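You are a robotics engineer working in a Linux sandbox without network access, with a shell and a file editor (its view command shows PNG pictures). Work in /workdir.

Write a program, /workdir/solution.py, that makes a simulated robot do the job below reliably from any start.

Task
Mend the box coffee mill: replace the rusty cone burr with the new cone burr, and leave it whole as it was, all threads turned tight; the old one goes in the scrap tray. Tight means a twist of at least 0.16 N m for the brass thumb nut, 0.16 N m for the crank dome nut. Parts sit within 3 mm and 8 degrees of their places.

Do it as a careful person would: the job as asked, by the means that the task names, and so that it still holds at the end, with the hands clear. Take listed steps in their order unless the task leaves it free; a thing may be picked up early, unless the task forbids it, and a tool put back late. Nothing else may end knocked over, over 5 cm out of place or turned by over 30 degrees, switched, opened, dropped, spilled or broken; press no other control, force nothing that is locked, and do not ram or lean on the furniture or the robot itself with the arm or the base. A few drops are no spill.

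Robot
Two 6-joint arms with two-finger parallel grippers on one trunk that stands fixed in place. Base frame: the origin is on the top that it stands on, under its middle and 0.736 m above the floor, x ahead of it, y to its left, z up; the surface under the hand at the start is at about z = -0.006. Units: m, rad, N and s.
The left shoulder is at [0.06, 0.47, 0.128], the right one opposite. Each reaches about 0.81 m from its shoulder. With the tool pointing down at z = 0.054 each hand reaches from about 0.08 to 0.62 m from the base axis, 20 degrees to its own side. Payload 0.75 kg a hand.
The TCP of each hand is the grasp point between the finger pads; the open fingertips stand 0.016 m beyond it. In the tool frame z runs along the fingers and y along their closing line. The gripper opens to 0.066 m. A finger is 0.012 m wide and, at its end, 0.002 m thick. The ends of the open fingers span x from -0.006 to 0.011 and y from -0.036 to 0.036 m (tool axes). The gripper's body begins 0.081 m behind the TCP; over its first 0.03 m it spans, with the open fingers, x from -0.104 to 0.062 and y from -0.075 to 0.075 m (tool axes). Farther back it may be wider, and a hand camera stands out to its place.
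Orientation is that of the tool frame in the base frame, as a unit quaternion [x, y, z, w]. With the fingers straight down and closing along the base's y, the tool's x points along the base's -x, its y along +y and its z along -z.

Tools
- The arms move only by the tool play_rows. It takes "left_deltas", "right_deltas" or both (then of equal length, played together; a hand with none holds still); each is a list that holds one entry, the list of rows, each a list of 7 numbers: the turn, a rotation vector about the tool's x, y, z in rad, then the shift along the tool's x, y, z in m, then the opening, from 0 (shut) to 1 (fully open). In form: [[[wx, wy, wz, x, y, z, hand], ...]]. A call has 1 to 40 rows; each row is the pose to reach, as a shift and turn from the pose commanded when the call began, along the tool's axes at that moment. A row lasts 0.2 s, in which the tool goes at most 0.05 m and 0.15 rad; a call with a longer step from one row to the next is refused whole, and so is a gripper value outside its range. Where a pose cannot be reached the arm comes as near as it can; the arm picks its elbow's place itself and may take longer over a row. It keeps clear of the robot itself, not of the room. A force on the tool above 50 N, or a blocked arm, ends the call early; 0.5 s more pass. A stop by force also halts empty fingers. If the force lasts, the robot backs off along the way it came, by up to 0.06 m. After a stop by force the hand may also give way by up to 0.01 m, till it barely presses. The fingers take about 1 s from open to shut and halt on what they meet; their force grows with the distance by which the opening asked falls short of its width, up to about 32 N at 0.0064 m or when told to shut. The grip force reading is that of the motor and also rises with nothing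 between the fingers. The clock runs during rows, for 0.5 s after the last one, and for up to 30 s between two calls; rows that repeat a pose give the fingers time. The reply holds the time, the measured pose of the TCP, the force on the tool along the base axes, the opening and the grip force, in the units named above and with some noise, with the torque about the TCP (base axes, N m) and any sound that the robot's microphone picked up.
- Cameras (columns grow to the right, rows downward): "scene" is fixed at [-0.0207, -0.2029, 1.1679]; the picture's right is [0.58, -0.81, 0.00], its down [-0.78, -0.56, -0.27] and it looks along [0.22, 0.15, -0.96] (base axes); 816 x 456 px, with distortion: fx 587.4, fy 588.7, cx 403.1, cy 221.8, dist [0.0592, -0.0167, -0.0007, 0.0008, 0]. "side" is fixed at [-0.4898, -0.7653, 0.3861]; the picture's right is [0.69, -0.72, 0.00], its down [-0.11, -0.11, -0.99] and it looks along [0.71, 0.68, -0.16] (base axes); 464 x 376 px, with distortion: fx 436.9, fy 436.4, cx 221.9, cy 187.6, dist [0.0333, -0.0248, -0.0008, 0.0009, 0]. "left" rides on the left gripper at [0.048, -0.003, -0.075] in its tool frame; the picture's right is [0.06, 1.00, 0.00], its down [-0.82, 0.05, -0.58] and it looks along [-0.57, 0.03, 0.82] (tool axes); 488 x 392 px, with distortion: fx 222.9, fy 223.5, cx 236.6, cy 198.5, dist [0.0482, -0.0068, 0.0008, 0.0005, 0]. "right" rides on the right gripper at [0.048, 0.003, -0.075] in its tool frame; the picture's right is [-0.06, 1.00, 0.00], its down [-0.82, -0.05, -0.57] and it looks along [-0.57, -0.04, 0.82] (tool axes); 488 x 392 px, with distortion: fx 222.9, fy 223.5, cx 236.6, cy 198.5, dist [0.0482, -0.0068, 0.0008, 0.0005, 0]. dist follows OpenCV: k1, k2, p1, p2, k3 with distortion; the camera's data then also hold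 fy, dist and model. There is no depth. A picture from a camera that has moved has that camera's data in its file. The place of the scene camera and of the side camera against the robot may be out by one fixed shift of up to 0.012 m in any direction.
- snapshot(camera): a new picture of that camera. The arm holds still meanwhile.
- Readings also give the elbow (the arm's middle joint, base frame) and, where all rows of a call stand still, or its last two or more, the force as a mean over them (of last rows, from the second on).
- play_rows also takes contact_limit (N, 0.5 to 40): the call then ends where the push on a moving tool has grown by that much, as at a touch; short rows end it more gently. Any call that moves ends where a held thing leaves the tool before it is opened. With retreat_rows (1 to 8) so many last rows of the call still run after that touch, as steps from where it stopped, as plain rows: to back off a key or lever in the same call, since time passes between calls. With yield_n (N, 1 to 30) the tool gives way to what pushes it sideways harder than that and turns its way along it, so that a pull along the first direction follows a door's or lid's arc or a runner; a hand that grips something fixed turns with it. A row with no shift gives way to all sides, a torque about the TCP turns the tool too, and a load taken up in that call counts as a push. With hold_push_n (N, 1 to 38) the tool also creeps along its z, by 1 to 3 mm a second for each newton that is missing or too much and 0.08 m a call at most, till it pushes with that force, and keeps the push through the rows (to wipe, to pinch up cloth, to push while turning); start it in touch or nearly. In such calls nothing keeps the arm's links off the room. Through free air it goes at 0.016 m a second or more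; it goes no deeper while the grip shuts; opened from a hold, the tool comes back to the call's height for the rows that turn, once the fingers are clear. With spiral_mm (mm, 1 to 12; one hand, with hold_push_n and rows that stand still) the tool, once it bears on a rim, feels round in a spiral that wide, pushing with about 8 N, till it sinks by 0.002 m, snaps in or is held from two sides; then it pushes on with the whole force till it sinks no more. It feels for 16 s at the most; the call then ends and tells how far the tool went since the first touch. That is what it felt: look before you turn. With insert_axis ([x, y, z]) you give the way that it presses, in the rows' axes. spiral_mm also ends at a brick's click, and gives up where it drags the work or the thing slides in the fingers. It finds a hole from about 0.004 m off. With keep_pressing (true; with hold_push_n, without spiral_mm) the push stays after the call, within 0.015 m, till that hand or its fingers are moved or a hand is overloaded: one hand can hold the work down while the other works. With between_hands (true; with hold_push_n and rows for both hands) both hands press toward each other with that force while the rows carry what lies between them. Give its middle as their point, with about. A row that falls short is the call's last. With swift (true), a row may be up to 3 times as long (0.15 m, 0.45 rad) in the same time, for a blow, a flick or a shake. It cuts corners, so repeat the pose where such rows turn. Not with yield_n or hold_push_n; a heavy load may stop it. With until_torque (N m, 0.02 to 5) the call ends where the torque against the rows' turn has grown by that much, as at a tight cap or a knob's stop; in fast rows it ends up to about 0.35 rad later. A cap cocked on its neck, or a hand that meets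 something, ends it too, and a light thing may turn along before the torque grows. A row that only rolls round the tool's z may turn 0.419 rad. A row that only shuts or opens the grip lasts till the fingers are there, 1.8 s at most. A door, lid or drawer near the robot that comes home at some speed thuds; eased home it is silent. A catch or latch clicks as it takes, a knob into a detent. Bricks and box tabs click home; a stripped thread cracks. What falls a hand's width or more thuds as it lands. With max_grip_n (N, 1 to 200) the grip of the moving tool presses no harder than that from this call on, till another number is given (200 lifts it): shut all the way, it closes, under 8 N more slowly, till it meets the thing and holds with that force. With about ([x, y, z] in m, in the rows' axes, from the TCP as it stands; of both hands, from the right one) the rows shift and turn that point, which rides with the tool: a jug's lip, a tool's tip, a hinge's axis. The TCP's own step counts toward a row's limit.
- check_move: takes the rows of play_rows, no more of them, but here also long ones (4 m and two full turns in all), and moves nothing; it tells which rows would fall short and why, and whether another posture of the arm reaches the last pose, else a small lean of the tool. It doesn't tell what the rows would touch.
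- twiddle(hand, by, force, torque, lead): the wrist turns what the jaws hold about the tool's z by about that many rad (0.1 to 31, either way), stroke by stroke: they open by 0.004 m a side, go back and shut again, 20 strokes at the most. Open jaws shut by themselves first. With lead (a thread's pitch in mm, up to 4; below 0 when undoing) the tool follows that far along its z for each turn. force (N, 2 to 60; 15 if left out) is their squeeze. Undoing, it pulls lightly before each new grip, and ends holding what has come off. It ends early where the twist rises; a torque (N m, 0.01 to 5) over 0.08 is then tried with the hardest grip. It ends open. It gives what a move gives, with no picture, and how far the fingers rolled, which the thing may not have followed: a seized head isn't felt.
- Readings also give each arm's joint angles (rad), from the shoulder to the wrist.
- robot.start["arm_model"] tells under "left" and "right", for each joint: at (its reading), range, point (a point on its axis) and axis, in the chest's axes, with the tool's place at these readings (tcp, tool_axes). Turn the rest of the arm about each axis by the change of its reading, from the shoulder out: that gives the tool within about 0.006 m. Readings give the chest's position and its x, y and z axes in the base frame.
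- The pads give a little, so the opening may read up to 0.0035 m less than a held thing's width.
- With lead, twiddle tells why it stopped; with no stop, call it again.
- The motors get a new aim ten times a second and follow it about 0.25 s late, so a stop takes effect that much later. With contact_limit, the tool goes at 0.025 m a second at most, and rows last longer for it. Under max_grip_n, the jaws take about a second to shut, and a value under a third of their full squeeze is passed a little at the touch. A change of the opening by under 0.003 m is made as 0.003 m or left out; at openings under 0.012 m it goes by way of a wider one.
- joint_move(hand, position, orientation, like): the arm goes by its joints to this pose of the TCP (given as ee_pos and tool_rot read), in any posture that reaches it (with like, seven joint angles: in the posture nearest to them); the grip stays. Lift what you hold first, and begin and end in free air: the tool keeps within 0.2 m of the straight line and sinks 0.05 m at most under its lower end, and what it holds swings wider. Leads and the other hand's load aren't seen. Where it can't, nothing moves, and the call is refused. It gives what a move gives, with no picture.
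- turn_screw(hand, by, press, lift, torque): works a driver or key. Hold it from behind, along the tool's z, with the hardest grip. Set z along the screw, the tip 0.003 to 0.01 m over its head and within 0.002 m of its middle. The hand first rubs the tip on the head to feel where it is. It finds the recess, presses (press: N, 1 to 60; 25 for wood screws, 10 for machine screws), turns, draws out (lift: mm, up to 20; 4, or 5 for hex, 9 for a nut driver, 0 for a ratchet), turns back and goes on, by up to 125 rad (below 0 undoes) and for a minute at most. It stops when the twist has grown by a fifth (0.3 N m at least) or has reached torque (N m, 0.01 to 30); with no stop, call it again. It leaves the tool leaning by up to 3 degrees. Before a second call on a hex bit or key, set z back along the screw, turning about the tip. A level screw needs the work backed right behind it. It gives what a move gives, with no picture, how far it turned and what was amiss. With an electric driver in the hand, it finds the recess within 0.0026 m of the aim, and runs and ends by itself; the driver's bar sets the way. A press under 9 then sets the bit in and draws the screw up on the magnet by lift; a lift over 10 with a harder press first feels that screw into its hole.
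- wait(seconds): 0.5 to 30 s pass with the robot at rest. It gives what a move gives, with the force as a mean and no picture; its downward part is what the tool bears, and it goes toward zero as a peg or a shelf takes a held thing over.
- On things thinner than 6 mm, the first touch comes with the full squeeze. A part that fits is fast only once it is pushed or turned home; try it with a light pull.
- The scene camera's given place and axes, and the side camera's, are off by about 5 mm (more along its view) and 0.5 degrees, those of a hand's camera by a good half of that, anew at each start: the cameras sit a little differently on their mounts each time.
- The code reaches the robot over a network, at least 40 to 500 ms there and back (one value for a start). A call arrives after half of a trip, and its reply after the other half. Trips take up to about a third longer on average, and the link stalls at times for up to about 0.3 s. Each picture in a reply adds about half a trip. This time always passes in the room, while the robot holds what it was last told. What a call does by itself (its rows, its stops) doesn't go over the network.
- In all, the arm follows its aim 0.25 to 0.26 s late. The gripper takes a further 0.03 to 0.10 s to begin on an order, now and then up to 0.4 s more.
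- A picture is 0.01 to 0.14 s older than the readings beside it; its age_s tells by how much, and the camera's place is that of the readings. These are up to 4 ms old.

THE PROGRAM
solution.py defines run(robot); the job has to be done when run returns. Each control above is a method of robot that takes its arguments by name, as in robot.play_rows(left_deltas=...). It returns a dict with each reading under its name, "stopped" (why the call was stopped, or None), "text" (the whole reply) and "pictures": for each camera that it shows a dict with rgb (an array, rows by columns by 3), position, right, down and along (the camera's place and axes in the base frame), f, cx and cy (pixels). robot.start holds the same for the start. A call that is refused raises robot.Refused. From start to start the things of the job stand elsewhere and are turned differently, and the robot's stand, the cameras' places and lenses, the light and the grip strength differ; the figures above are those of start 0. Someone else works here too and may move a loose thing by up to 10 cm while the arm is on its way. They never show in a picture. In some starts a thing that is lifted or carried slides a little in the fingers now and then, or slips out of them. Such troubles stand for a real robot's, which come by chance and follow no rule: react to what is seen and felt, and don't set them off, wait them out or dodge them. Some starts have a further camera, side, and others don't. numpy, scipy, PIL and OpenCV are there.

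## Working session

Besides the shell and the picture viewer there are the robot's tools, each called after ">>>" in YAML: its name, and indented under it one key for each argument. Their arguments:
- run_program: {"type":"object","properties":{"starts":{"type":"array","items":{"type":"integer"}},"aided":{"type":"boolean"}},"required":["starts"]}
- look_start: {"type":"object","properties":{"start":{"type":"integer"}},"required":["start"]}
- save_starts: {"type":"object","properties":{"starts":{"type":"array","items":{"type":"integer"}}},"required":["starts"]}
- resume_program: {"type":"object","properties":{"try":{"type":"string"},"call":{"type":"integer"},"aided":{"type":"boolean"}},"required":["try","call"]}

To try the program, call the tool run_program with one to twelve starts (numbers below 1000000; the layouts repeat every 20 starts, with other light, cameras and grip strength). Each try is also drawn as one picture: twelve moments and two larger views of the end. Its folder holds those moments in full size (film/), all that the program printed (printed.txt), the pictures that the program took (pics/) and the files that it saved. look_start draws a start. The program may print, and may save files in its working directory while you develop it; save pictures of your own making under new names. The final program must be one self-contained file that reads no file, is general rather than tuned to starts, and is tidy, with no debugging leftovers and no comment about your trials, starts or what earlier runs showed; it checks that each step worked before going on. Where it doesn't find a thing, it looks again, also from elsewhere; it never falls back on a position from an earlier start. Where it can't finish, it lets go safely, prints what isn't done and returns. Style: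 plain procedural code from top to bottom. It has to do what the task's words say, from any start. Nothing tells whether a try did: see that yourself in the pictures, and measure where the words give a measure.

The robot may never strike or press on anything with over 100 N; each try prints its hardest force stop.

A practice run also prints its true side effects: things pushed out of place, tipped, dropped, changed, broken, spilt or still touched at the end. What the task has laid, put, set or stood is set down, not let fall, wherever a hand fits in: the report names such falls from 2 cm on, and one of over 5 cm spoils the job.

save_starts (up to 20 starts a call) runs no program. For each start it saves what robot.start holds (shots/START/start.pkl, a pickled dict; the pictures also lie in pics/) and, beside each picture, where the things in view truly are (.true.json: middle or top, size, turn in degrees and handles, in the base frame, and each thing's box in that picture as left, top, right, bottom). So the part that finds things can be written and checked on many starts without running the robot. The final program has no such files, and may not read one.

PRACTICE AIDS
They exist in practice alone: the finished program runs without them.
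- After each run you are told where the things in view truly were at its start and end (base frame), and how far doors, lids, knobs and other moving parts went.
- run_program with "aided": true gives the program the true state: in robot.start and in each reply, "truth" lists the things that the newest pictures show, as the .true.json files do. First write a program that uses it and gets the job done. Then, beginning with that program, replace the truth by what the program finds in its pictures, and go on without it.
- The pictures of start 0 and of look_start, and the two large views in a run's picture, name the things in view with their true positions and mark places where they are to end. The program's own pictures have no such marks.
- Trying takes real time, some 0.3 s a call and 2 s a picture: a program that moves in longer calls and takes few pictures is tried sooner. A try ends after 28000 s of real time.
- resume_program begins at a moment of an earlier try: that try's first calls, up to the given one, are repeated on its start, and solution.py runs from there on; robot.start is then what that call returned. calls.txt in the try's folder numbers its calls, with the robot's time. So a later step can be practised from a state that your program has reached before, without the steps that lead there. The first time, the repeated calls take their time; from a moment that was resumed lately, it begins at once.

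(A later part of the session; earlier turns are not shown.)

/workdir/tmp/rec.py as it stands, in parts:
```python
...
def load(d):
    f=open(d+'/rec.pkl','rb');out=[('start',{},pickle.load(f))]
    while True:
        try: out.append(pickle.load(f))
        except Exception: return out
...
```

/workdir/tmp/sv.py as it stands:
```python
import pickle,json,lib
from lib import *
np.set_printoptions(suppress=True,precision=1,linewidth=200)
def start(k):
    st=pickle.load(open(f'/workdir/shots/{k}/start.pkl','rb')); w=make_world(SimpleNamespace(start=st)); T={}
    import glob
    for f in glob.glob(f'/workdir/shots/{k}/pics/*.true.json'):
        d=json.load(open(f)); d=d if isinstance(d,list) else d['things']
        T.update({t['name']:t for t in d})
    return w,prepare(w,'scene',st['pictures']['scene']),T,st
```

```bash
cd /workdir && cat src/80_work.py src/90_run.py dev/hooks.py
```

```text
# ---------------------------------------------------------------- keeping an eye on things

def about_axis(part, degrees):
    """Round parts show no turn, so none is looked for."""
    return degrees if part in ("mill", "tray", "hopper", "crank") else 0


def see(w, pic, name):
    if w.parent[name] == "table":
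        creep, jump = doubt(0, about_axis(name, 0.7), 1, 0), doubt(0, about_axis(name, 8), 8, 0)
    elif w.parent[name] in HANDS:
        creep, jump = doubt(0.2, about_axis(name, 0.3), 0.15, 0.15), doubt(6, about_axis(name, 4), 3, 3)
    else:
        creep, jump = doubt(0, 0, 0, 0.7), doubt(6, about_axis(name, 5), 2, 4)
    return track(w, pic, name, creep, jump)


def look(w, hand, *names):
    """Measures things in a new picture from a hand; they must all be where they are thought to be."""
    pic = snapshot(w, hand)
    for name in names:
        if not see(w, pic, name):
            raise Trouble(f"the {name} is not where it was expected")


def watched(w, part):
    """What has to be measured to know where a part is."""
    return ["mill"] * (w.parent[part] == "mill") + [part] * (part not in w.seated)


def look_at(w, point, distance=0.1):
    """Takes a picture of a point from the hand and the side that suit it best."""
    views = [(hand, pointing_down(point, heading * DEG) @ pose((0.02, 0, -distance)))
             for hand in HANDS for heading in range(0, 360, 20)]
    hand, T = min(views, key=lambda view: awkwardness(w, view[0], "ring burr", np.eye(4), view[1]))
    w.arms[hand].opening = 1.0
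    travel(w, hand, T)
    return snapshot(w, hand)


def overview(w):
    for hand in HANDS:
        if np.linalg.norm(where(w, hand)[:3, 3] - REST[hand][:3, 3]) > 0.04:
            travel(w, hand, REST[hand])
    pic = snapshot(w, "scene")
    map_table(w, pic)
    return pic


def search_pictures(w):
    """The view from above first, then the hands' views of the table all round."""
    yield overview(w)
    for x, y in [(0.22, -0.28), (0.1, -0.18), (0.36, -0.1), (0.36, 0.1), (0.1, 0.18), (0.28, 0.3)]:
        yield look_at(w, (x, y, 0), 0.31)


def find(w, name):
    """Looks for a thing that stands on the table, and makes sure of it from close by."""
    w.parent.pop(name, None)
    region = np.ones(GRID.shape[:2])
    for other in located(w):
        if name != "mill" and other != "tray":
            region *= np.linalg.norm(GRID - where(w, other)[:2, 3], axis=2) > 0.03
    for pic in search_pictures(w):
        for merit, T in sightings(w, pic, name, region):
            L("sighting", name, f"{merit:.2f}", fmt(T))  #DEV
            if merit < 0.12:
                break
            closer = look_at(w, T[:3, 3], {"mill": 0.27, "tray": 0.17, "hopper": 0.19}.get(name, 0.14))
            for _, again in sightings(w, closer, name, region)[:2]:
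                stand(w, name, again, doubt(0, about_axis(name, 3), 10, 0 if name == "mill" else 2))
                if track(w, closer, name, np.zeros(6), np.zeros(6), 0.38):
                    see(w, pic, name)
                    return
                del w.parent[name]
    raise Trouble(f"the {name} is nowhere to be seen")


def survey(w):
    """Calibrates the cameras and the arms, and finds the mill, the tray and the new burr."""
    overview(w)
    for hand in HANDS:
        calibrate_camera(w, hand)
    find(w, "mill")
    for hand, side in zip(HANDS, (-1, 1)):
        for heading in side * np.array([0.5, 1.25, 2.0]):
            travel(w, hand, pointing_down(where(w, "mill")[:3, 3], heading) @ pose((0.04, 0, -0.26)))
            see(w, snapshot(w, hand), "mill")
    for name in ("tray", "new burr"):
        find(w, name)
    overview(w)


# ---------------------------------------------------------------- taking and leaving parts

def offset(w, part):
    """Where a part is, from its seat."""
    return where(w, part)[:3, 3] - seat_of(w, part)[:3, 3]


def close_in(w, hand, T):
    """Brings the fingertips to about a millimetre from where they are with the tool at T."""
    for leeway in np.linspace(1, 2, 7) * MM:
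        miss = apply(T, (0, 0, TIP)) - apply(where(w, hand), (0, 0, TIP))
        if miss[2] > 2 * leeway or miss[2] < -0.02:
            move(w, hand, raised(T, 0.015))
            move(w, hand, T, 0.006)
        elif max(np.hypot(*miss[:2]), -miss[2] / 1.5) > leeway or abs(yaw_of(inv(T) @ where(w, hand))) > 3 * DEG:
            nudge(w, hand, T, (0, 0, TIP), level=leeway * (2 if miss[2] > 0 else 1.5))
        else:
            return


def reach_for(w, hand, part, grasp):
    """Puts the open fingers round a part, looking at it on the way."""
    w.arms[hand].opening = GRIPS[part].opening / FULL_OPENING
    travel(w, hand, raised(where(w, part) @ grasp, 0.08))
    look(w, hand, *watched(w, part))
    move(w, hand, raised(where(w, part) @ grasp, 0.035))
    look(w, hand, *watched(w, part))
    close_in(w, hand, where(w, part) @ grasp)
    look(w, hand, *watched(w, part))
    close_in(w, hand, where(w, part) @ grasp)


def take_hold(w, hand, part):
    if abs(grip(w, hand, 0) - GRIPS[part].width * w.scale) > 3 * MM:
        raise Trouble(f"the fingers did not close on the {part}")
    attach(w, part, hand, where(w, part), doubt(1, about_axis(part, 2), 1.5, 1))
    w.arms[hand].holds = part
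    look(w, hand, part)


def let_go(w, hand, part, place):
    """Opens the fingers, draws back, and makes sure that the part stands."""
    at = where(w, part)
    grip(w, hand, GRIPS[part].opening)
    w.arms[hand].holds = None
    if place == "mill":
        attach(w, part, "mill", at, doubt(2, about_axis(part, 2), 1, 1))
    else:
        attach(w, part, "table", upright(at[:3, 3], yaw_of(at)), doubt(0, about_axis(part, 2), 2, 2))
    move(w, hand, raised(where(w, hand), 0.04), 0.012)
    look(w, hand, *watched(w, part))


def holding(w, part, T):
    """The tool's pose that puts the held part at T."""
    return T @ inv(w.local[part])


def over_seat(w, part, height, turn):
    return holding(w, part, raised(seat_of(w, part), height) @ upright((0, 0, 0), turn))


def pushing(w, hand, force=3):
    return dict(hold_push_n=force, insert_axis=(-where(w, hand)[2, :3]).tolist())


def lift_off(w, hand, part):
    """Draws a part up off its pin in stages, and puts it back if the mill comes along."""
    turn, start = yaw_of(inv(seat_of(w, part)) @ where(w, part)), offset(w, part)[2]
    top = GRIPS[part].clear * w.scale + 0.008
    for _ in range(12):
        height = offset(w, part)[2]
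        if height > top - 0.004:
            return
        move(w, hand, over_seat(w, part, min(height + 0.008 + 0.6 * (height - start), top + 0.004), turn), 0.006)
        pic, guess = snapshot(w, hand), imagined(w)
        track(guess, pic, "mill", doubt(2, 1, 3, 5), doubt(5, 3, 6, 10))
        if (seat_of(guess, part) - seat_of(w, part))[2, 3] > 4 * MM:
            move(w, hand, over_seat(w, part, start, turn), 0.004)
            raise Trouble(f"the {part} sticks on the mill")
        if not (see(w, pic, "mill") and see(w, pic, part)):
            raise Trouble(f"the {part} has not come up with the hand")
    raise Trouble(f"the {part} does not come clear of the mill")


def set_down(w, hand, part, place):
    """Stands the held part on the table or in the tray."""
    _, goal = best_goal(w, hand, part, inv(w.local[part]), place)
    if goal is None:
        raise Trouble(f"there is no room for the {part}")
    travel(w, hand, holding(w, part, raised(goal, 0.09)))
    look(w, hand, part, *["tray"] * (place == "tray"))
    if place == "tray":
        goal = upright(where(w, "tray")[:3, 3] + (0, 0, 3.5 * MM), yaw_of(goal))
    move(w, hand, holding(w, part, raised(goal, 0.02)))
    move(w, hand, holding(w, part, raised(goal, 3 * MM)), 0.006)
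    in_place(w, hand, [(0, 0)] * 3, **pushing(w, hand))
    let_go(w, hand, part, place)


def line_up(w, hand, part, height, turn, within=0.7 * MM):
    """Brings a held part down to a height over its seat, and into line with it."""
    move(w, hand, over_seat(w, part, height, turn), 0.006)
    for _ in range(6):
        look(w, hand, "mill", part)
        miss = offset(w, part)
        askew = abs(wrap(yaw_of(inv(seat_of(w, part)) @ where(w, part)) - turn)) * 0.075 * (part == "hopper")
        if np.hypot(*miss[:2]) + askew / 2 < within:
            return
        nudge(w, hand, over_seat(w, part, min(height, miss[2]), turn), w.local[part][:3, 3], level=2.5 * MM)


def work_down(w, hand, part, height, turn, twists):
    """Pushes a part lightly, steering and twisting it, until it has sunk under a height; gives its last turn."""
    for extra in twists:
        T = over_seat(w, part, offset(w, part)[2], turn + extra * DEG)
        if part == "new burr":
            move(w, hand, T, turn=0.04, **pushing(w, hand))
        else:
            nudge(w, hand, T, w.local[part][:3, 3], rows=3, **pushing(w, hand))
        look(w, hand, "mill", part)
        if offset(w, part)[2] < height:
            return yaw_of(inv(seat_of(w, part)) @ where(w, part))
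    raise Trouble(f"the {part} does not go on")


def feel_for_pin(w, hand, part, height, turn):
    """Lets the hand feel round until the part has sunk under a height."""
    top = GRIPS[part].clear * w.scale
    for spiral in (3, 3, 4, 4, 5):
        in_place(w, hand, [(0, 0)] * 2, spiral_mm=spiral, **pushing(w, hand, 4))
        look(w, hand, "mill", part)
        miss = offset(w, part)
        if miss[2] > top - 2 * MM or np.hypot(*miss[:2]) > 4 * MM:
            move(w, hand, raised(where(w, hand), top + 0.02 - miss[2]))
            line_up(w, hand, part, top + 4 * MM, turn)
        elif miss[2] > height:
            line_up(w, hand, part, miss[2] + 4 * MM, turn)
        else:
            return
    raise Trouble(f"the {part} does not go on")


def slide_on(w, hand, part):
    """Threads the held part over its pin and takes it down as far as it goes unturned."""
    turn = yaw_of(inv(seat_of(w, part)) @ best_goal(w, hand, part, inv(w.local[part]), "mill")[1])
    mm, top = MM * w.scale, GRIPS[part].clear * w.scale
    if part == "new burr":
        turn += 48 * DEG
    travel(w, hand, over_seat(w, part, top + 0.025, turn))
    look(w, hand, "mill", part)
    line_up(w, hand, part, top + 4 * MM, turn, (3 if part in ("hopper", "ring burr") else 0.8) * MM)
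    if part in (*NUTS, "crank"):
        feel_for_pin(w, hand, part, 3 * MM if part == "crank" else top - 2 * MM, turn)
        return
    if part == "new burr":
        line_up(w, hand, part, 84 * mm, turn, 1.5 * MM)
        line_up(w, hand, part, 73 * mm, turn, MM)
        turn = work_down(w, hand, part, 64 * mm, turn, [*range(0, -100, -12), *range(-90, 1, 10), *range(-5, -100, -10)])
    elif part == "hopper":
        line_up(w, hand, part, 65 * mm, turn, 3 * MM)
        line_up(w, hand, part, 46 * mm, turn)
        work_down(w, hand, part, 37 * mm, turn, [0, 0, 0.6, -0.6, 0, 1, -1, 0])
    line_up(w, hand, part, 18 * mm if part == "hopper" else 33 * mm, turn, 2 * MM)
    line_up(w, hand, part, 4 * mm, turn, MM)
    work_down(w, hand, part, 1.8 * MM, turn, [0, 0, 0])


# ---------------------------------------------------------------- nuts

SNUG, TIGHT = 0.08, 0.25  # N m


def round_nut(w, part, grasp, sense):
    """The tool's pose at the start of a stroke; sense is 1 to do a nut up and -1 to undo it."""
    return upright(seat_of(w, part)[:3, 3], yaw_of(where(w, part))) @ grasp @ pose(turn=(0, 0, -sense * STROKE / 2))


def spin_nut(w, hand, part, grasp, sense, **options):
    """Gives a nut three quick strokes; tells whether a stop on torque cut them short."""
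    close_in(w, hand, round_nut(w, part, grasp, sense))
    angles = np.linspace(0, sense * STROKE, 5)
    stroke = [(angle, 0) for angle in angles] + [(angle, GRIPS[part].opening) for angle in angles[::-1]]
    stiff = in_place(w, hand, stroke * 3, **options)
    if stiff:
        grip(w, hand, GRIPS[part].opening)
    look(w, hand, "mill", part)
    return stiff


def wring_nut(w, hand, part, grasp, sense):
    """Turns a nut a little, in small steps; tells whether it is tight."""
    close_in(w, hand, round_nut(w, part, grasp, sense))
    grip(w, hand, 0)
    twists = [0]
    while len(twists) < 10 and np.mean(twists[-2:]) < TIGHT:
        in_place(w, hand, [(0.06 * sense, 0)])
        twists.append(w.arms[hand].twist)
    L("twists", np.array(twists) * 100)  #DEV
    grip(w, hand, GRIPS[part].opening)
    look(w, hand, "mill", part)
    return np.mean(twists[-2:]) >= TIGHT


def undo_nut(w, hand, part, grasp):
    """Turns a nut until it no longer rises."""
    attach(w, part, "mill", where(w, part), doubt(0, 0, 0, 1))
    wring_nut(w, hand, part, grasp, -1)
    heights = [0, 0]
    for _ in range(18):
        spin_nut(w, hand, part, grasp, -1)
        heights.append(offset(w, part)[2])
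        if heights[-1] > 3 * MM and heights[-1] - heights[-3] < 0.5 * MM:
            return
    raise Trouble(f"the {part} does not come undone")


def do_up_nut(w, hand, part, grasp):
    """Runs a nut down its thread and tightens it."""
    for _ in range(30):
        if spin_nut(w, hand, part, grasp, 1, until_torque=SNUG) and offset(w, part)[2] < 1.5 * MM:
            if wring_nut(w, hand, part, grasp, 1):
                return
    raise Trouble(f"the {part} does not do up")


# ---------------------------------------------------------------- the job

def take_off(w, part):
    place = "tray" if part == "rusty burr" else "table"
    hand, grasp = choose_grip(w, part, place)
    reach_for(w, hand, part, grasp)
    if part in NUTS:
        undo_nut(w, hand, part, grasp)
        move(w, hand, raised(where(w, part) @ grasp, 0.015))
        close_in(w, hand, where(w, part) @ grasp)
    take_hold(w, hand, part)
    lift_off(w, hand, part)
    set_down(w, hand, part, place)


def put_on(w, part):
    hand, grasp = choose_grip(w, part, "mill")
    reach_for(w, hand, part, grasp)
    take_hold(w, hand, part)
    slide_on(w, hand, part)
    if part in NUTS:
        on_thread = raised(upright(seat_of(w, part)[:3, 3], heading_of(where(w, hand))), offset(w, part)[2])
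        grip(w, hand, GRIPS[part].opening)
        w.arms[hand].holds = None
        attach(w, part, "mill", on_thread, doubt(0, 0, 0, 2))
        look(w, hand, "mill", part)
        do_up_nut(w, hand, part, ways_to_grip(w, part)[0])
    else:
        let_go(w, hand, part, "mill")


def run(robot):
    w = make_world(robot)
    survey(w)
    for part in ("dome nut", "crank", "near thumb nut", "far thumb nut", "hopper", "ring burr", "rusty burr"):
        if part == "crank":
            attach(w, part, "mill", seat_of(w, part) @ pose((0, 0, MM), (0, 5 * DEG, 0)), doubt(3, 5, 1, 1))
        take_off(w, part)
    for part in ("new burr", "ring burr", "hopper", "near thumb nut", "far thumb nut", "crank", "dome nut"):
        put_on(w, part)
    overview(w)

# ======================= DEV HOOKS
import os as _os, pickle as _pk, time as _tm, traceback as _tb
np.set_printoptions(suppress=True, linewidth=200, precision=1)
_D = SimpleNamespace(f=None, n=0, t=0, truth={}, w=None, pic=None, rec=None)
def L(*a):
    print(f"[{_D.n} {_D.t:.0f}s]", *a, file=_D.f, flush=True)
_NM = {"mill": "box coffee mill", "rusty burr": "rusty cone burr", "new burr": "new cone burr", "ring burr": "ring burr", "hopper": "bean hopper", "near thumb nut": "brass thumb nut", "far thumb nut": "brass thumb nut", "crank": "mill crank", "dome nut": "crank dome nut", "tray": "scrap tray"}
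_CE = {"mill": (0, 0, 94.2), "rusty burr": (0, 0, 15.5), "new burr": (0, 0, 15.5), "ring burr": (0, 0, 11), "hopper": (0, 0, 33.2), "near thumb nut": (0, 0, 7), "far thumb nut": (0, 0, 7), "crank": (45.5, 0, 19.5), "dome nut": (0, 0, 9.25), "tray": (0, 0, 13.5)}
def fmt(T):
    return f"{T[:3,3]*1000} yaw {yaw_of(T)/DEG:.1f} lean {T[:2,2]/DEG}" + (" FLIP" if T[2,2] < 0 else "")
def tru(w, name):
    c = _D.truth.get(_NM.get(name))
    if not c or name not in w.parent: return ""
    p = apply(where(w, name), np.array(_CE[name]) * MM * w.scale)
    t = min(c, key=lambda t: np.linalg.norm(t["centre"] - p))
    return f"| est-true {(p - t['centre'])*1000} tyaw {t['yaw']} ttilt {t['tilt']}"
class _Rob:
    def __init__(s, r):
        s.r = r; s.start = r.start; s.Refused = r.Refused; s.note(r.start)
    def note(s, rep):
        new = {}
        for t in rep.get("truth") or []: new.setdefault(t["name"], []).append(t)
        if new: _D.truth = new
        _D.t = rep.get("time_s", _D.t)
    def __getattr__(s, k):
        def call(**a):
            try: rep = getattr(s.r, k)(**a)
            except s.r.Refused as e:
                L("REFUSED", k, e); raise
            _D.n += 1; s.note(rep)
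            _pk.dump((k, a, {x: (y if x != "pictures" else {c: {**p, "rgb": cv2.imencode(".png", p["rgb"], [cv2.IMWRITE_PNG_COMPRESSION, 1])[1]} for c, p in y.items()}) for x, y in rep.items()}), _D.rec); _D.rec.flush()
            if k != "snapshot":
                h = a.get("hand") or ("right" if "right_deltas" in a else "left")
                ex = {x: y for x, y in rep.items() if y and not x.startswith(("left_", "right_", "chest", "stops so far", "time_s", "text", "truth", "pictures")) and "joints allow" not in x}
                rows = a.get(h + "_deltas", [[]])[0]
                L("  .", k, h[0], len(rows), np.array(rows[-1][:6]) * [57.3, 57.3, 57.3, 1e3, 1e3, 1e3] if rows else "", {x: y for x, y in a.items() if "deltas" not in x and x != "hand"} or "", "p", np.array(rep.get(h + "_ee_pos", [0])) * 1000, "F", rep.get(h + "_ft_force"), "Tz", rep.get(h + "_ft_torque", [0])[-1], "w", rep.get(h + "_gripper_width"), "q6", rep.get(h + "_joint angles", [0])[-1], "!" + str(ex)[:150] if ex else "")
            return rep
        return call
def _flush():
    pic = _D.pic
    if pic is None: return
    im = cv2.resize((255 * (pic["rgb"][..., ::-1] / 255.) ** .7).astype(np.uint8), None, fx=2, fy=2, interpolation=cv2.INTER_CUBIC)
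    for P, hit in pic.get("marks", [])[-4:]:
        for p, h in zip(project(pic, P), hit):
            cv2.circle(im, (int(p[0] * 2 + 1), int(p[1] * 2 + 1)), 1, (0, 255, 0) if h > .25 else (255, 0, 255), -1)
    cv2.imwrite(f"ov/{pic['n']:04d}_{pic['camera'][0]}.jpg", im, [cv2.IMWRITE_JPEG_QUALITY, 88]); _D.pic = None
_snapshot = snapshot
def snapshot(w, camera):
    _flush(); _D.w = w; pic = _snapshot(w, camera); pic["n"] = _D.n; _D.pic = pic
    _pk.dump({k: v for k, v in vars(w).items() if k not in ("robot", "room", "to_unknown", "to_tall")}, open(f"st/{_D.n:04d}.pkl", "wb"))
    return pic
def _tracked(w, pic, name, fits, jumped, ok):
    f = fits[int(jumped)]; st = f.update[2]
    rel = f"rel {twist(inv(seat_of(w, name)) @ upright((0, 0, 0), 0) @ where(w, name))[2]/DEG:.1f}d {offset(w, name) * 1000} tilt {tilt_of(where(w, name))/DEG:.1f}" if name in SEATS and "mill" in w.parent and np.hypot(*offset(w, name)[:2]) < 0.03 else fmt(where(w, name))
    L("see" if w is _D.w else "guess", pic["camera"][0], name, "OK" if ok else "NO", f"JUMP({fits[0].share:.2f})" * int(jumped), f"{f.share:.2f} chi {np.sqrt(st@np.linalg.solve(f.update[1], st)):.1f}", st * [57.3, 57.3, 57.3, 1e3, 1e3, 1e3] if jumped else "", rel, f"s {w.scale:.3f}" if name == "mill" else "", tru(w, name))
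def _wrap(name):
    fn = globals().get(name)
    if fn is None: return
    def g(w, *a, **k):
        L(">>", name, *[x for x in a if isinstance(x, (str, float, int))]); r = fn(w, *a, **k)
        if name == "calibrate_camera": L("<<", r)
        return r
    globals()[name] = g
for _n in "calibrate_camera survey find take_off put_on take_hold undo_nut do_up_nut wring_nut feel_for_pin lift_off set_down slide_on work_down let_go recover".split(): _wrap(_n)
def load_world(robot, path):
    w = SimpleNamespace(**_pk.load(open(path, "rb"))); w.robot = robot
    m = _os.path.dirname(path) + "/map.pkl"
    if _os.path.exists(m): w.room, w.to_unknown, w.to_tall = _pk.load(open(m, "rb")); _pk.dump((w.room, w.to_unknown, w.to_tall), open("st/map.pkl", "wb"))
    _D.w = w; take_readings(w, robot.start); return w
_map_table = map_table
def map_table(w, pic):
    _map_table(w, pic); _pk.dump((w.room, w.to_unknown, w.to_tall), open("st/map.pkl", "wb"))
_run = run
def run(robot):
    _os.makedirs("ov", exist_ok=True); _os.makedirs("st", exist_ok=True); cv2.setNumThreads(1)
    _D.f = open("log.txt", "w"); _D.rec = open("rec.pkl", "wb"); _pk.dump(robot.start, _D.rec); t = _tm.time(); c = _tm.process_time()
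    try: _run(_Rob(robot))
    except Exception:
        L(_tb.format_exc()); print("CRASH", _tb.format_exc().splitlines()[-1])
    _flush(); L("real", _tm.time() - t, "cpu", _tm.process_time() - c)
def T_(name):
    return [(t["centre"], t["foot_top_z"], t["yaw"], t["tilt"]) for t in _D.truth.get(_NM[name], [])]
```

```bash
cd /workdir && cat tmp/sub.py tmp/ll.sh tmp/crop.py; ls runs | tail -8; ls tmp | head -80; df -h /workdir | tail -1; du -sh runs
```

```text
def sub(p,a,b,n=1):
    p=p if '/' in p else [f for f in __import__('glob').glob('/workdir/src/*.py') if p in f][0]
    s=open(p).read(); assert s.count(a)==n,(p,a,s.count(a)); open(p,'w').write(s.replace(a,b))
def put(name,text):
    "replace a whole top-level function"
    import re,glob
    for p in glob.glob('/workdir/src/*.py'):
        s=open(p).read(); m=re.search(r'^def %s\(.*?(?=^\S|\Z)'%name,s,re.S|re.M)
        if m:
            open(p,'w').write(s[:m.start()]+(text.strip('\n')+('\n\n\n' if name!='run' else '\n') if text else '')+s[m.end():]); return
    raise KeyError(name)
#!/bin/bash
# ll.sh drop-pattern width [dir]
d=${3:-$(ls -d /workdir/runs/* | tail -1)}
grep -v "${1:-@@@}" $d/log.txt | sed "s/, 'insert_axis': \[[^]]*\]//" | sed 's/  */ /g; s/\[ /[/g; s/ \]/]/g; s/ | est-true / d/; s/ tyaw / ty/; s/ ttilt / tt/; s/play_rows //; s/, /,/g' | cut -c1-${2:-170}
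import sys,cv2,numpy as np; sys.path.insert(0,'/workdir/tmp'); import rec
# crop.py cols size  dir:n:x,y,w[:o] ...
cols,S=int(sys.argv[1]),int(sys.argv[2]); ims=[]; R={}
for a in sys.argv[3:]:
    p=a.split(':'); d='/workdir/runs/'+p[0]; n=int(p[1]); x,y,w=map(int,p[2].split(','))
    if len(p)>3:
        import glob; im=cv2.imread(glob.glob(f'{d}/ov/{n:04d}_*')[0])[2*y:2*(y+w),2*x:2*(x+w)]
    else:
        if d not in R: R[d]=rec.load(d)
        im=(255*(rec.pic(R[d],n)[1]['rgb'][y:y+w,x:x+w,::-1]/255.)**.7).astype(np.uint8)
    im=cv2.resize(im,(S,S),interpolation=cv2.INTER_CUBIC); cv2.putText(im,str(n),(4,14),0,0.5,(0,255,255),1); ims.append(im)
while len(ims)%cols: ims.append(ims[0]*0)
cv2.imwrite('/workdir/tmp/m.jpg',np.vstack([np.hstack(ims[i:i+cols]) for i in range(0,len(ims),cols)]))
023_start4
024_start4
025_start4
026_start4
027_start0
027_start1
027_start2
027_start7
G.pkl
a.png
a.txt
arm.pkl
armfit.py
armfit2.py
b.png
b.txt
cal.pkl
crop.py
dims.py
dims2.py
dims3.py
ed.py
f_16_07.png
f_16_08.png
f_16_09.png
f_16_10.png
f_16_11.png
f_16_12.png
f_16_13.png
f_16_14.png
f_16_15.png
f_16_16.png
f_16_17.png
f_16_18.png
f_16_19.png
f_16_20.png
f_16_21.png
f_16_22.png
f_16_23.png
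f_16_24.png
f_16_25.png
f_16_26.png
f_16_27.png
f_16_28.png
f_16_29.png
f_16_30.png
f_16_31.png
f_16_32.png
f_16_33.png
f_16_34.png
f_16_35.png
f_16_36.png
f_16_37.png
f_16_38.png
f_16_39.png
f_16_40.png
f_16_41.png
f_16_42.png
f_16_43.png
f_16_44.png
f_16_45.png
f_16_46.png
f_16_53.png
f_16_54.png
f_16_55.png
f_16_56.png
f_16_57.png
f_16_58.png
f_16_59.png
f_16_60.png
f_16_61.png
f_16_62.png
f_16_63.png
f_16_64.png
f_16_65.png
f_16_66.png
f_16_67.png
f_16_68.png
f_16_69.png
f_16_70.png
f_16_71.png
f_16_72.png
f_16_73.png
f_16_74.png
f_18_07.png
f_18_08.png
f_18_09.png
f_18_10.png
/dev/vda        252G  3.0G   79G   4% /
1003M	runs
```

View /workdir/start0/pics/000_scene.png

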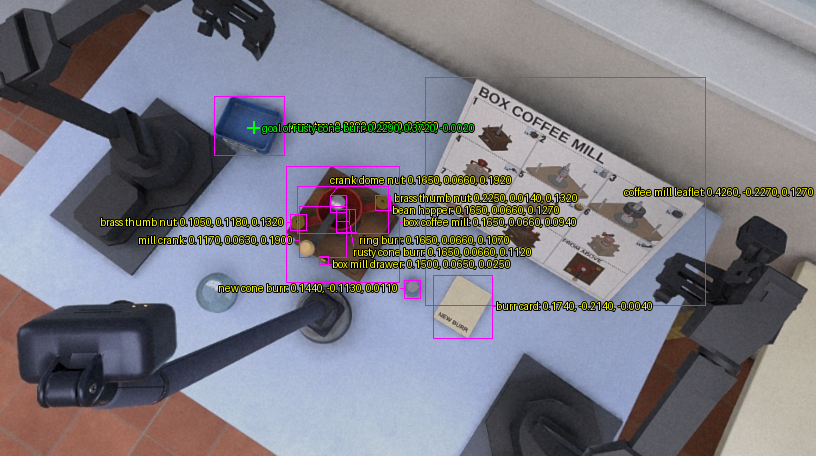

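```bash
cd /workdir && cat tmp/rec.py tmp/sv1.py; head -c 600 tmp/lib.py; python3 - <<'E'
import json,glob,numpy as np
for s in range(20):
    f=glob.glob(f'shots/{s}/pics/*scene*.true.json')[0]
    d=json.load(open(f)); d=d if isinstance(d,list) else d.get('things',d)
    o=[]
    for t in d:
        if t['name'] in('box coffee mill','scrap tray','new cone burr'): o.append(f"{t['name'][:5]} {np.round(t['centre'][:2],2)} {t.get('yaw')}")
    print(s,' | '.join(o))
print([t['name'] for t in d])
E
grep -h "out of reach" runs/027_start*/log.txt | cut -c1-330 | head -12
```

```text
import pickle,cv2
def load(d):
    f=open(d+'/rec.pkl','rb');out=[('start',{},pickle.load(f))]
    while True:
        try: out.append(pickle.load(f))
        except Exception: return out
def pic(rec,n):
    (c,p),=rec[n][2]['pictures'].items(); return c,dict(p,rgb=cv2.imdecode(p['rgb'],1))
from sv import *
import sys,time
ims=[]
for k in range(int(sys.argv[1]),int(sys.argv[2])):
    w,pic,T,st=start(k); t=time.time(); pic['hidden'][:]=0
    free=bare_table(w,pic)[0]; allowed=np.minimum(blurred(free,0.03)/0.5,1)*~bulky(free); inner=blurred(free,0.1)>0.25; out=[]
    for n,tn in (('mill','box coffee mill'),('tray','scrap tray'),('new burr','new cone burr')):
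        if n=='mill':
            stand(w,'mill',np.eye(4),doubt(0,0,0,0))
        S=sightings(w,pic,n,1)
        if n=='new burr':
            c=np.array(T[tn]['centre'][:2])+where(w,'mill')[:2,3]-T['box coffee mill']['centre'][:2]
            out.append(' '.join(f"{m*100:.0f}"+'*'*int(np.linalg.norm(p-c)<.02) for m,p in likely_places(w,pic,n,1))+' ; '+' '.join(f"{m*100:.0f}"+'*'*int(np.linalg.norm(p[:2,3]-c)<.02) for m,p in S)); continue
        if not S: out.append('NONE'); continue
        stand(w,n,S[0][1],doubt(0,2,3,0)); tr=T.get(tn,dict(centre=[9,9],yaw=0))
        e=np.linalg.norm(S[0][1][:2,3]-tr['centre'][:2])*1000; dy=yaw_of(S[0][1])/DEG-tr['yaw']
        out.append(f"{e:.0f}mm "+{'mill':f"{(dy+90)%360-180:.0f}d",'tray':f"{(dy+90)%180-90:.0f}d"}.get(n,'')+' '+'/'.join(f'{m*100:.0f}' for m,_ in S[:2]))
    print(k,' | '.join(out),f'{time.time()-t:.0f}s',flush=True)
    P=apply(inv(where(w,pic['camera'])),np.dstack([GRID,np.zeros(GRID.shape[:2])])); im=cv2.remap(pic['rgb'],project(pic,P).astype(np.float32),None,1)
    im[free]=(255,255,200); im=cv2.resize(im[::-1,::-1,::-1],None,fx=.4,fy=.4,interpolation=cv2.INTER_AREA); cv2.putText(im,str(k),(4,14),0,.5,(0,0,255),1); ims.append(im)
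cv2.imwrite(f'm{sys.argv[1]}.jpg',np.vstack([np.hstack(ims[i:i+4]) for i in range(0,20,4)]))
"""Replace the rusty cone burr of a box coffee mill.

The mill is taken apart from the top down, its parts are stood on free spots of
the table, the burrs are swapped, and the mill is built up again.

The arms' readings are a few millimetres and degrees out, so all aiming is done
by sight: the outlines of simple solid models are fitted to the pictures, and
one Kalman filter keeps the poses of the parts, the size of the mill and the
errors of the arms and cameras.
"""
from types import SimpleNamespace

import cv2
import numpy as np
from scipy.spatial.transform import Rotation

MM = 0.001
DEG = 0 new c [ 0.14 -0.11] 177.0 | scrap [0.23 0.37] -74.0 | box c [0.16 0.07] -86.0
1 new c [ 0.18 -0.18] -164.0 | box c [ 0.24 -0.04] -95.0 | scrap [0.34 0.22] -115.0
2 new c [ 0.3  -0.19] 173.0 | box c [ 0.21 -0.04] -91.0 | scrap [0.24 0.24] -112.0
3 new c [ 0.16 -0.26] -74.0 | scrap [0.21 0.24] -94.0 | box c [0.17 0.06] -99.0
4 new c [0.47 0.08] 8.0 | box c [0.27 0.02] -81.0 | scrap [0.24 0.33] -42.0
5 new c [ 0.25 -0.35] -110.0 | box c [0.18 0.02] -80.0 | scrap [0.02 0.22] -70.0
6 new c [0.36 0.11] -139.0 | scrap [0.23 0.17] -90.0 | box c [0.18 0.  ] -81.0
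7 new c [ 0.22 -0.19] -119.0 | box c [ 0.25 -0.  ] -104.0 | scrap [0.28 0.23] -133.0
8 new c [ 0.13 -0.27] -134.0 | box c [ 0.16 -0.04] -60.0
9 new c [ 0.31 -0.19] 159.0 | box c [ 0.19 -0.07] -53.0
10 new c [ 0.3  -0.03] -125.0 | scrap [0.09 0.22] -79.0 | box c [ 0.16 -0.  ] -77.0
11 new c [ 0.17 -0.21] 135.0 | box c [ 0.21 -0.  ] -82.0 | scrap [0.16 0.25] -96.0
12 new c [ 0.07 -0.07] 143.0 | scrap [0.22 0.22] -73.0 | box c [0.19 0.02] -88.0
13 new c [ 0.37 -0.07] 180.0 | box c [ 0.22 -0.01] -94.0 | scrap [0.27 0.27] -56.0
14 new c [ 0.16 -0.19] -77.0 | box c [ 0.21 -0.02] -98.0 | scrap [0.18 0.26] -69.0
15 new c [ 0.25 -0.24] 159.0 | box c [ 0.18 -0.01] -97.0 | scrap [0.12 0.26] -60.0
16 new c [ 0.11 -0.06] 31.0 | box c [0.3  0.02] -88.0 | scrap [0.24 0.34] -81.0
17 new c [ 0.29 -0.07] -90.0 | box c [0.24 0.04] -76.0 | scrap [0.1  0.19] -71.0
18 new c [ 0.11 -0.16] 112.0 | box c [ 0.24 -0.03] -95.0 | scrap [0.35 0.21] -99.0
19 new c [ 0.46 -0.35] 59.0 | box c [0.33 0.01] -82.0 | scrap [0.24 0.28] -108.0
['new cone burr', 'ring burr', 'bean hopper', 'mill crank', 'brass thumb nut', 'brass thumb nut', 'crank dome nut', 'rusty cone burr', 'scrap', 'box coffee mill', 'box mill drawer', 'water flask', 'scrap tray', 'burr card', 'coffee mill leaflet']
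[14 55s]   . play_rows l 30 [ -0.3  -0.3 178.   -7.8 -18.6   8.3]  p [171.7 102.2 258.7] F [-1.9, 9.0, -6.4] Tz 0.0 w 0.0661 q6 3.058 !{'left hand out of reach, approached as far as the arm can': 'row 8 (row 8: joint 6 at its end (1 is at the shoulder); short by 0.001 m and 0.087 rad)
[15 56s]   . play_rows l 27 [   0.6   -0.9 -144.7    6.2  -10.9    5.9]  p [172.4 102.2 258.6] F [-2.9, 7.2, -4.7] Tz -0.03 w 0.0661 q6 3.058 !{'left hand out of reach, approached as far as the arm can': 'row 1 (row 1: joint 6 at its end (1 is at the shoulder); short by 0.001 m and 0.14 rad)'
[15 63s]   . play_rows l 30 [ -0.3  -0.1 178.1  -8.6 -17.7  15. ]  p [237.1   4.7 262.6] F [-1.5, 4.9, -3.0] Tz -0.05 w 0.0661 q6 3.056 !{'left hand out of reach, approached as far as the arm can': 'row 9 (row 9: joint 6 at its end (1 is at the shoulder); short by 0.001 m and 0.105 rad)
[16 64s]   . play_rows l 26 [  -0.5   -0.1 -139.2    7.6  -10.9    3.5]  p [238.4   5.3 260.7] F [4.3, -10.0, 6.0] Tz -0.02 w 0.0661 q6 3.056 !{'left hand out of reach, approached as far as the arm can': 'row 1 (row 1: joint 6 at its end (1 is at the shoulder); short by 0.001 m and 0.14 rad)'
[15 66s]   . play_rows l 30 [ -0.5   1.4 178.1  -8.4 -16.9  13.7]  p [208.7   2.3 261.3] F [2.7, -6.5, 7.0] Tz -0.06 w 0.066 q6 3.058 !{'left hand out of reach, approached as far as the arm can': 'row 9 (row 9: joint 6 at its end (1 is at the shoulder); short by 0.002 m and 0.157 rad)
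[16 66s]   . play_rows l 27 [  -1.     0.5 -142.2    9.2  -11.9    2. ]  p [208.8   2.3 261.1] F [1.5, -7.3, 5.2] Tz -0.06 w 0.066 q6 3.058 !{'left hand out of reach, approached as far as the arm can': 'row 1 (row 1: joint 6 at its end (1 is at the shoulder); short by 0.001 m and 0.122 rad)
[274 692s]   . play_rows r 30 [  -4.2    1.4  -31.  -333.   261.7   88.9]  p [-76.9 -82.6 280.3] F [3.8, -11.9, -7.0] Tz -0.09 w 0.0228 q6 -0.918 !{'right hand out of reach, approached as far as the arm can': "row 20 (row 20: the arm would meet the robot's body; short by 0.003 m and 0.0 rad)"}
[276 694s]   . play_rows r 10 [ -0.2  -0.8  -3.2 -86.3 -36.7 246.9]  p [-77.  -82.3 280.3] F [4.2, -12.7, -6.4] Tz -0.11 w 0.0228 q6 -0.918 !{'right hand out of reach, approached as far as the arm can': "row 1 (row 1: the arm would meet the robot's body; short by 0.028 m and 0.0 rad)"}
[277 694s]   . play_rows r 30 [ -0.7  -0.   -2.  -52.  -20.8 172.9]  p [-77.  -82.3 280.3] F [4.1, -11.9, -6.5] Tz -0.07 w 0.0228 q6 -0.918 !{'right hand out of reach, approached as far as the arm can': "row 1 (row 1: the arm would meet the robot's body; short by 0.006 m and 0.0 rad)"}
[278 695s]   . play_rows r 20 [  0.1  -0.9  -3.4 -86.7 -38.6 263.1]  p [-77.  -82.3 280.3] F [4.2, -10.8, -6.6] Tz -0.08 w 0.0228 q6 -0.918 !{'right hand out of reach, approached as far as the arm can': "row 1 (row 1: the arm would meet the robot's body; short by 0.047 m and 0.017 rad)"}
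[15 60s]   . play_rows l 30 [  0.7  -0.4 178.   -9.1 -16.1   2.4]  p [247.5  41.3 263.7] F [-3.9, 9.0, -5.1] Tz 0.02 w 0.0659 q6 3.058 !{'left hand out of reach, approached as far as the arm can': 'row 10 (row 10: joint 6 at its end (1 is at the shoulder); short by 0.001 m and 0.157 ra
[16 61s]   . play_rows l 26 [   1.     0.4 -135.    11.   -11.7    8. ]  p [248.9  42.1 263.6] F [-5.3, 9.1, -4.5] Tz 0.04 w 0.0659 q6 3.058 !{'left hand out of reach, approached as far as the arm can': 'row 1 (row 1: joint 6 at its end (1 is at the shoulder); short by 0.001 m and 0.122 rad)
```

```bash
cd /workdir && tmp/ll.sh @@@ 200 runs/027_start0 | head -48; python3 - <<'E'
import pickle,numpy as np
s=pickle.load(open('/workdir/shots/0/start.pkl','rb'))
print(np.round(s['arm_model']['left']['range'],2).tolist()); print([k for k in s])
E
```

```text
[0 0s] >> survey
[1 2s] . l 9 [-0.2 -0.4 -0.2 35.6 124.5 9.3] p [240.7 439.6 320.3] F [6.2,-1.7,5.1] Tz -0.03 w 0.0661 q6 0.166 
[2 4s] . r 6 [-0.3 -0.3 0.1 62.4 30.2 5.9] p [239.2 -439.6 319.9] F [4.9,0.2,4.5] Tz -0.02 w 0.0661 q6 0.166 
[3 4s] >> calibrate_camera left
[4 4s] << True
[4 4s] >> calibrate_camera right
[5 4s] << True
[5 4s] >> find mill
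[6 4s] sighting mill 0.45 [159. 62.7 -3.5] yaw 4.5 lean [0. 0.]
[7 29s] . l 26 [0.9 0.4 -39.9 95.6 -393.8 52.1] p [143.4 49.8 262.2] F [-1.7,10.7,-5.1] Tz 0.01 w 0.0661 q6 2.068 
[8 29s] see l mill OK 0.61 chi 2.3 [164.4 58.7 -2.9] yaw 6.6 lean [0. 0.] s 1.033 d[-0.6 -7.3 0.4] ty-86.0 tt0
[8 29s] see s mill OK 0.61 chi 1.5 [162.2 59.5 -4.5] yaw 4.5 lean [0. 0.] s 1.047 d[-2.8 -6.5 0.2] ty-86.0 tt0
[9 41s] . l 17 [0.7 -4.2 69. -11.3 31.8 4.7] p [131.8 77.3 255.8] F [1.1,-9.4,5.4] Tz 0.04 w 0.0661 q6 0.915 
[10 41s] see l mill OK 0.58 chi 1.3 [161.9 61.4 -4.5] yaw 4.6 lean [0. 0.] s 1.050 d[-3.1 -4.6 0.4] ty-86.0 tt0
[11 45s] . l 13 [-0.8 0.6 43.1 -12.7 29.3 4.3] p [155.9 98.1 257.5] F [0.9,-2.9,3.3] Tz 0.0 w 0.0661 q6 0.098 
[12 45s] see l mill OK 0.54 chi 0.9 [162.3 62.4 -4.8] yaw 4.5 lean [0. 0.] s 1.052 d[-2.7 -3.6 0.3] ty-86.0 tt0
[13 52s] . l 30 [0.4 0.2 -119.5 2.6 10.2 -6.5] p [164.6 103.7 259.3] F [-1.1,4.5,-4.7] Tz -0.03 w 0.0661 q6 2.14 
[14 55s] . l 30 [-0.3 -0.3 178. -7.8 -18.6 8.3] p [171.7 102.2 258.7] F [-1.9,9.0,-6.4] Tz 0.0 w 0.0661 q6 3.058 !{'left hand out of reach,approached as far as the arm can': 'row 8 (row 8: joint 6 at 
[15 56s] . l 27 [0.6 -0.9 -144.7 6.2 -10.9 5.9] p [172.4 102.2 258.6] F [-2.9,7.2,-4.7] Tz -0.03 w 0.0661 q6 3.058 !{'left hand out of reach,approached as far as the arm can': 'row 1 (row 1: joint 6 a
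[16 56s] see l mill OK 0.55 chi 1.1 [163. 62.3 -5.1] yaw 4.7 lean [0. 0.] s 1.054 d[-2. -3.7 0.2] ty-86.0 tt0
[17 63s] . l 30 [-4.5 -2. 89.1 -298.8 -145.1 -54.1] p [258.8 420.4 320.6] F [5.1,-1.8,5.4] Tz -0.01 w 0.0661 q6 0.496 
[18 66s] . l 9 [-0.6 0.8 11.2 7.2 30.2 2.] p [245.3 450.3 319.7] F [5.4,-1.3,4.2] Tz 0.01 w 0.0661 q6 0.166 
[19 72s] . r 27 [-6.2 -2.4 -28.7 111.4 481.9 66.5] p [128.6 42.2 248.7] F [-2.3,-15.5,-8.8] Tz 0.05 w 0.0661 q6 0.939 
[20 72s] see r mill OK 0.57 chi 1.3 [163.8 64.9 -2.5] yaw 4.4 lean [0. 0.] s 1.054 d[-1.2 -1.1 2.8] ty-86.0 tt0
[21 76s] . r 12 [2.5 3.1 -41.1 -15.4 -27.2 -8.6] p [151.6 26.3 257.2] F [-2.5,-14.8,-8.0] Tz -0.03 w 0.0661 q6 0.171 
[22 76s] see r mill OK 0.59 chi 0.3 [163.7 64.8 -2.5] yaw 4.4 lean [0. 0.] s 1.054 d[-1.3 -1.2 2.8] ty-86.0 tt0
[23 80s] . r 13 [0.5 -2.8 -43.2 -13.2 -26.9 0.2] p [182.1 28.5 257.] F [-3.2,-14.6,-7.7] Tz -0.07 w 0.0661 q6 -0.637 
[24 80s] see r mill OK 0.56 chi 0.7 [163.7 64.6 -2.6] yaw 4.3 lean [0. 0.] s 1.054 d[-1.3 -1.4 2.7] ty-86.0 tt0
[24 80s] >> find tray
[25 87s] . r 26 [3.4 6.2 114.8 451. 125.8 -104.7] p [243.8 -443.9 323.3] F [4.1,0.2,3.5] Tz -0.02 w 0.0661 q6 0.171 
[26 87s] sighting tray 0.29 [226.6 369.9 -2.9] yaw 105.9 lean [0. 0.]
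[27 92s] . l 12 [0. -1.5 42.1 26.4 -73.3 150.7] p [219.7 387.3 166.7] F [0.0,-0.2,4.0] Tz -0.02 w 0.0661 q6 -0.155 
[28 92s] see l tray OK 0.57 chi 1.2 [226.1 369.5 -4.4] yaw 106.2 lean [0. 0.] d[-2.9 -2.5 1.9] ty-74.0 tt0
[28 92s] see s tray OK 0.38 chi 1.3 [225.4 370.2 -4.5] yaw 106.1 lean [0. 0.] d[-3.6 -1.8 1.7] ty-74.0 tt0
[28 92s] >> find new burr
[29 97s] . l 12 [0. 1.4 -42.9 19.5 74.8 -151.6] p [247.8 446.5 318.1] F [-3.6,0.6,-7.7] Tz -0.05 w 0.0661 q6 0.19 
[30 97s] sighting new burr 0.52 [147.4 -113.8 -2.9] yaw 0.0 lean [0. 0.]
[31 103s] . r 22 [-0.9 -0.5 -80.7 109.2 312.8 183.7] p [145.1 -130.5 137.6] F [0.5,1.1,3.1] Tz 0.01 w 0.0661 q6 -0.044 
[32 103s] see r new burr OK 0.57 chi 0.3 [143.2 -114.5 -2.4] yaw 0.0 lean [0. 0.] d[-0.8 -1.5 2.9] ty177.0 tt0
[32 103s] see s new burr OK 0.60 chi 0.3 [143.3 -113.9 -2.4] yaw 0.0 lean [0. 0.] d[-0.7 -0.9 2.9] ty177.0 tt0
[33 109s] . r 22 [0.9 0.7 81. 286.2 -153.4 -187.6] p [240.1 -441.2 321.7] F [4.1,1.9,4.0] Tz -0.03 w 0.0661 q6 0.199 
[34 109s] >> take_off dome nut
[34 109s] plan dome nut table left cost 9.2 other 14.0 heading -41 lean 0 (array([1.3,0.2,1.4,0. ,1.6,0.6]),np.float64(0.0))
[35 116s] . l 22 [3.1 -3.9 41.3 90.2 -390. 9.9] p [168.4 59. 279.6] F [-2.6,10.8,-5.5] Tz -0.01 w 0.0361 q6 0.623 
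[36 116s] see l mill OK 0.66 chi 0.5 [164.6 64.5 -2.1] yaw 4.2 lean [0. 0.] s 1.053 d[-0.4 -1.5 3.] ty-86.0 tt0
[37 118s] . l 2 [0.2 -1. 0.5 4.7 1.4 35.5] p [169. 57.7 237.4] F [4.3,-13.3,5.6] Tz 0.0 w 0.0361 q6 0.625 
[38 118s] see l mill OK 0.63 chi 0.6 [164.7 64.3 -2.] yaw 4.3 lean [0. 0.] s 1.052 d[-0.3 -1.7 3.1] ty-86.0 tt0
[39 119s] . l 1 [0.2 -0.4 0.2 1.9 -0.9 19.3] p [168.1 58.9 218.5] F [4.2,-13.3,4.5] Tz 0.02 w 0.0361 q6 0.635 
[[-3.05, 3.05], [-1.82, 1.22], [0.0, 0.0], [0.03, 3.11], [-3.05, 3.05], [-1.83, 2.2], [-3.05, 3.05]]
['stopped', 'text', 'time_s', 'left_ee_pos', 'left_tool_rot', 'left_ft_force', 'left_ft_torque', 'left_gripper_width', 'left_gripper_force', 'left_joint angles', 'left_elbow', 'right_ee_pos', 'right_tool_rot', 'right_ft_force', 'right_ft_torque', 'right_gripper_width', 'right_gripper_force', 'right_joint angles', 'right_elbow', 'chest position', 'chest axes', 'pictures', 'arm_model']
```

```bash
cd /workdir && cat tmp/jt.py; grep -n "wring_nut\|let_go" runs/027_start*/log.txt | head -40; grep -n "new burr" runs/027_start*/log.txt | cut -c1-200
```

```text
import sys,pickle,glob; sys.path.insert(0,'/workdir/tmp')
from lib import *; import rec
np.set_printoptions(suppress=True,linewidth=200,precision=0)
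d='/workdir/runs/'+sys.argv[1]; R=rec.load(d); s0=pickle.load(open('/workdir/shots/%d/start.pkl'%(int(d.split('start')[1])%20),'rb'))
for n in range(int(sys.argv[2]),int(sys.argv[3])):
    k,a,r=R[n]
    if k!='play_rows': continue
    h='left' if 'left_deltas' in a else 'right'; arm=make_arm(s0,h)
    def S(r):
        T=pose(r[h+'_ee_pos'],Rotation.from_quat(r[h+'_tool_rot']).as_rotvec()); return inverse(arm,T,np.array(r[h+'_joint angles'])[arm.used])[0],T,np.array(r[h+'_joint angles'])[arm.used]
    q0,T0,j0=S(next(x[2] for x in R[n-1::-1] if 'left_ee_pos' in x[2])); q1,T1,j1=S(r)
    qc=inverse(arm,T0@untwist(np.array(a[h+'_deltas'][0][-1][:6])),q1)[0]
    print(n,f'q3 {q1[2]:.3f} {j1[2]:.3f} z {T1[2,3]*1e3:.1f} cmd',(qc-q0)[:5]*1e3,'got',(j1-j0)[:5]*1e3,(r['stopped'] or '')[:20])
print(arm.wrist*1e3,arm.span)
runs/027_start0/log.txt:52:[41 120s] >> wring_nut left dome nut -1
runs/027_start1/log.txt:61:[49 168s] >> wring_nut right dome nut -1
runs/027_start1/log.txt:142:[109 352s] >> let_go right dome nut table
runs/027_start1/log.txt:176:[130 397s] >> let_go right crank table
runs/027_start1/log.txt:192:[142 424s] >> wring_nut left near thumb nut -1
runs/027_start1/log.txt:265:[195 578s] >> let_go left near thumb nut table
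runs/027_start1/log.txt:280:[206 600s] >> wring_nut right far thumb nut -1
runs/027_start1/log.txt:364:[268 778s] >> let_go right far thumb nut table
runs/027_start2/log.txt:54:[43 134s] >> wring_nut right dome nut -1
runs/027_start2/log.txt:140:[108 310s] >> let_go right dome nut table
runs/027_start2/log.txt:179:[132 351s] >> let_go right crank table
runs/027_start2/log.txt:195:[144 373s] >> wring_nut left near thumb nut -1
runs/027_start2/log.txt:274:[205 518s] >> let_go left near thumb nut table
runs/027_start2/log.txt:290:[217 539s] >> wring_nut right far thumb nut -1
runs/027_start2/log.txt:374:[279 697s] >> let_go right far thumb nut table
runs/027_start2/log.txt:395:    let_go(w, hand, part, place)
runs/027_start2/log.txt:400:  File "solution.py", line 1215, in let_go
runs/027_start7/log.txt:66:[52 149s] >> wring_nut left dome nut -1
runs/027_start7/log.txt:139:[106 300s] >> let_go left dome nut table
runs/027_start7/log.txt:175:[129 338s] >> let_go left crank table
runs/027_start7/log.txt:190:[140 355s] >> wring_nut left near thumb nut -1
runs/027_start7/log.txt:262:[194 481s] >> let_go left near thumb nut table
runs/027_start7/log.txt:277:[205 500s] >> wring_nut right far thumb nut -1
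runs/027_start7/log.txt:352:[260 645s] >> let_go right far thumb nut table
runs/027_start7/log.txt:396:[288 697s] >> let_go left hopper table
runs/027_start7/log.txt:441:[317 742s] >> let_go right ring burr table
runs/027_start7/log.txt:462:    let_go(w, hand, part, place)
runs/027_start7/log.txt:467:  File "solution.py", line 1215, in let_go
runs/027_start0/log.txt:35:[28 92s] >> find new burr
runs/027_start0/log.txt:37:[30 97s] sighting new burr 0.52 [ 147.4 -113.8   -2.9] yaw 0.0 lean [0. 0.]
runs/027_start0/log.txt:39:[32 103s] see r new burr OK  0.57 chi 0.3  [ 143.2 -114.5   -2.4] yaw 0.0 lean [0. 0.]  | est-true [-0.8 -1.5  2.9] tyaw 177.0 ttilt 0
runs/027_start0/log.txt:40:[32 103s] see s new burr OK  0.60 chi 0.3  [ 143.3 -113.9   -2.4] yaw 0.0 lean [0. 0.]  | est-true [-0.7 -0.9  2.9] tyaw 177.0 ttilt 0
runs/027_start1/log.txt:43:[35 132s] >> find new burr
runs/027_start1/log.txt:45:[37 139s] sighting new burr 0.51 [ 178.9 -179.3   -6.8] yaw 0.0 lean [0. 0.]
runs/027_start1/log.txt:47:[39 146s] see r new burr OK  0.47 chi 0.4  [ 178.5 -180.6   -6.5] yaw 0.0 lean [0. 0.]  | est-true [ 3.5 -1.6 -4.1] tyaw -164.0 ttilt 0
runs/027_start1/log.txt:48:[39 146s] see s new burr OK  0.57 chi 0.6  [ 178.6 -180.    -6.8] yaw 0.0 lean [0. 0.]  | est-true [ 3.6 -1.  -4.4] tyaw -164.0 ttilt 0
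runs/027_start2/log.txt:36:[29 102s] >> find new burr
runs/027_start2/log.txt:38:[31 108s] sighting new burr 0.37 [ 299.6 -187.9   -6.6] yaw 0.0 lean [0. 0.]
runs/027_start2/log.txt:40:[33 115s] see r new burr OK  0.49 chi 0.2  [ 299.  -185.3   -6.5] yaw 0.0 lean [0. 0.]  | est-true [-5.   4.7  2.4] tyaw 173.0 ttilt 0
runs/027_start2/log.txt:41:[33 115s] see s new burr OK  0.48 chi 0.9  [ 299.9 -187.    -7.3] yaw 0.0 lean [0. 0.]  | est-true [-4.1  3.   1.6] tyaw 173.0 ttilt 0
runs/027_start7/log.txt:46:[36 125s] >> find new burr
runs/027_start7/log.txt:48:[38 129s] sighting new burr 0.47 [ 226.3 -183.9   -3.7] yaw 0.0 lean [0. 0.]
runs/027_start7/log.txt:51:[41 132s] see r new burr OK  0.38 chi 1.0  [ 97.3 218.   -3.7] yaw 0.0 lean [0. 0.]  | est-true [-124.7  405.     0.1] tyaw -119.0 ttilt 0
runs/027_start7/log.txt:52:[41 132s] see s new burr OK JUMP(0.37) 0.57 chi 2.2 [  0.   -0.    0.  -18.2  -1.3   0.4] [ 79.4 216.7  -3.3] yaw 0.0 lean [0. 0.]  | est-true [-142.6  403.7    0.5] tyaw -1
```

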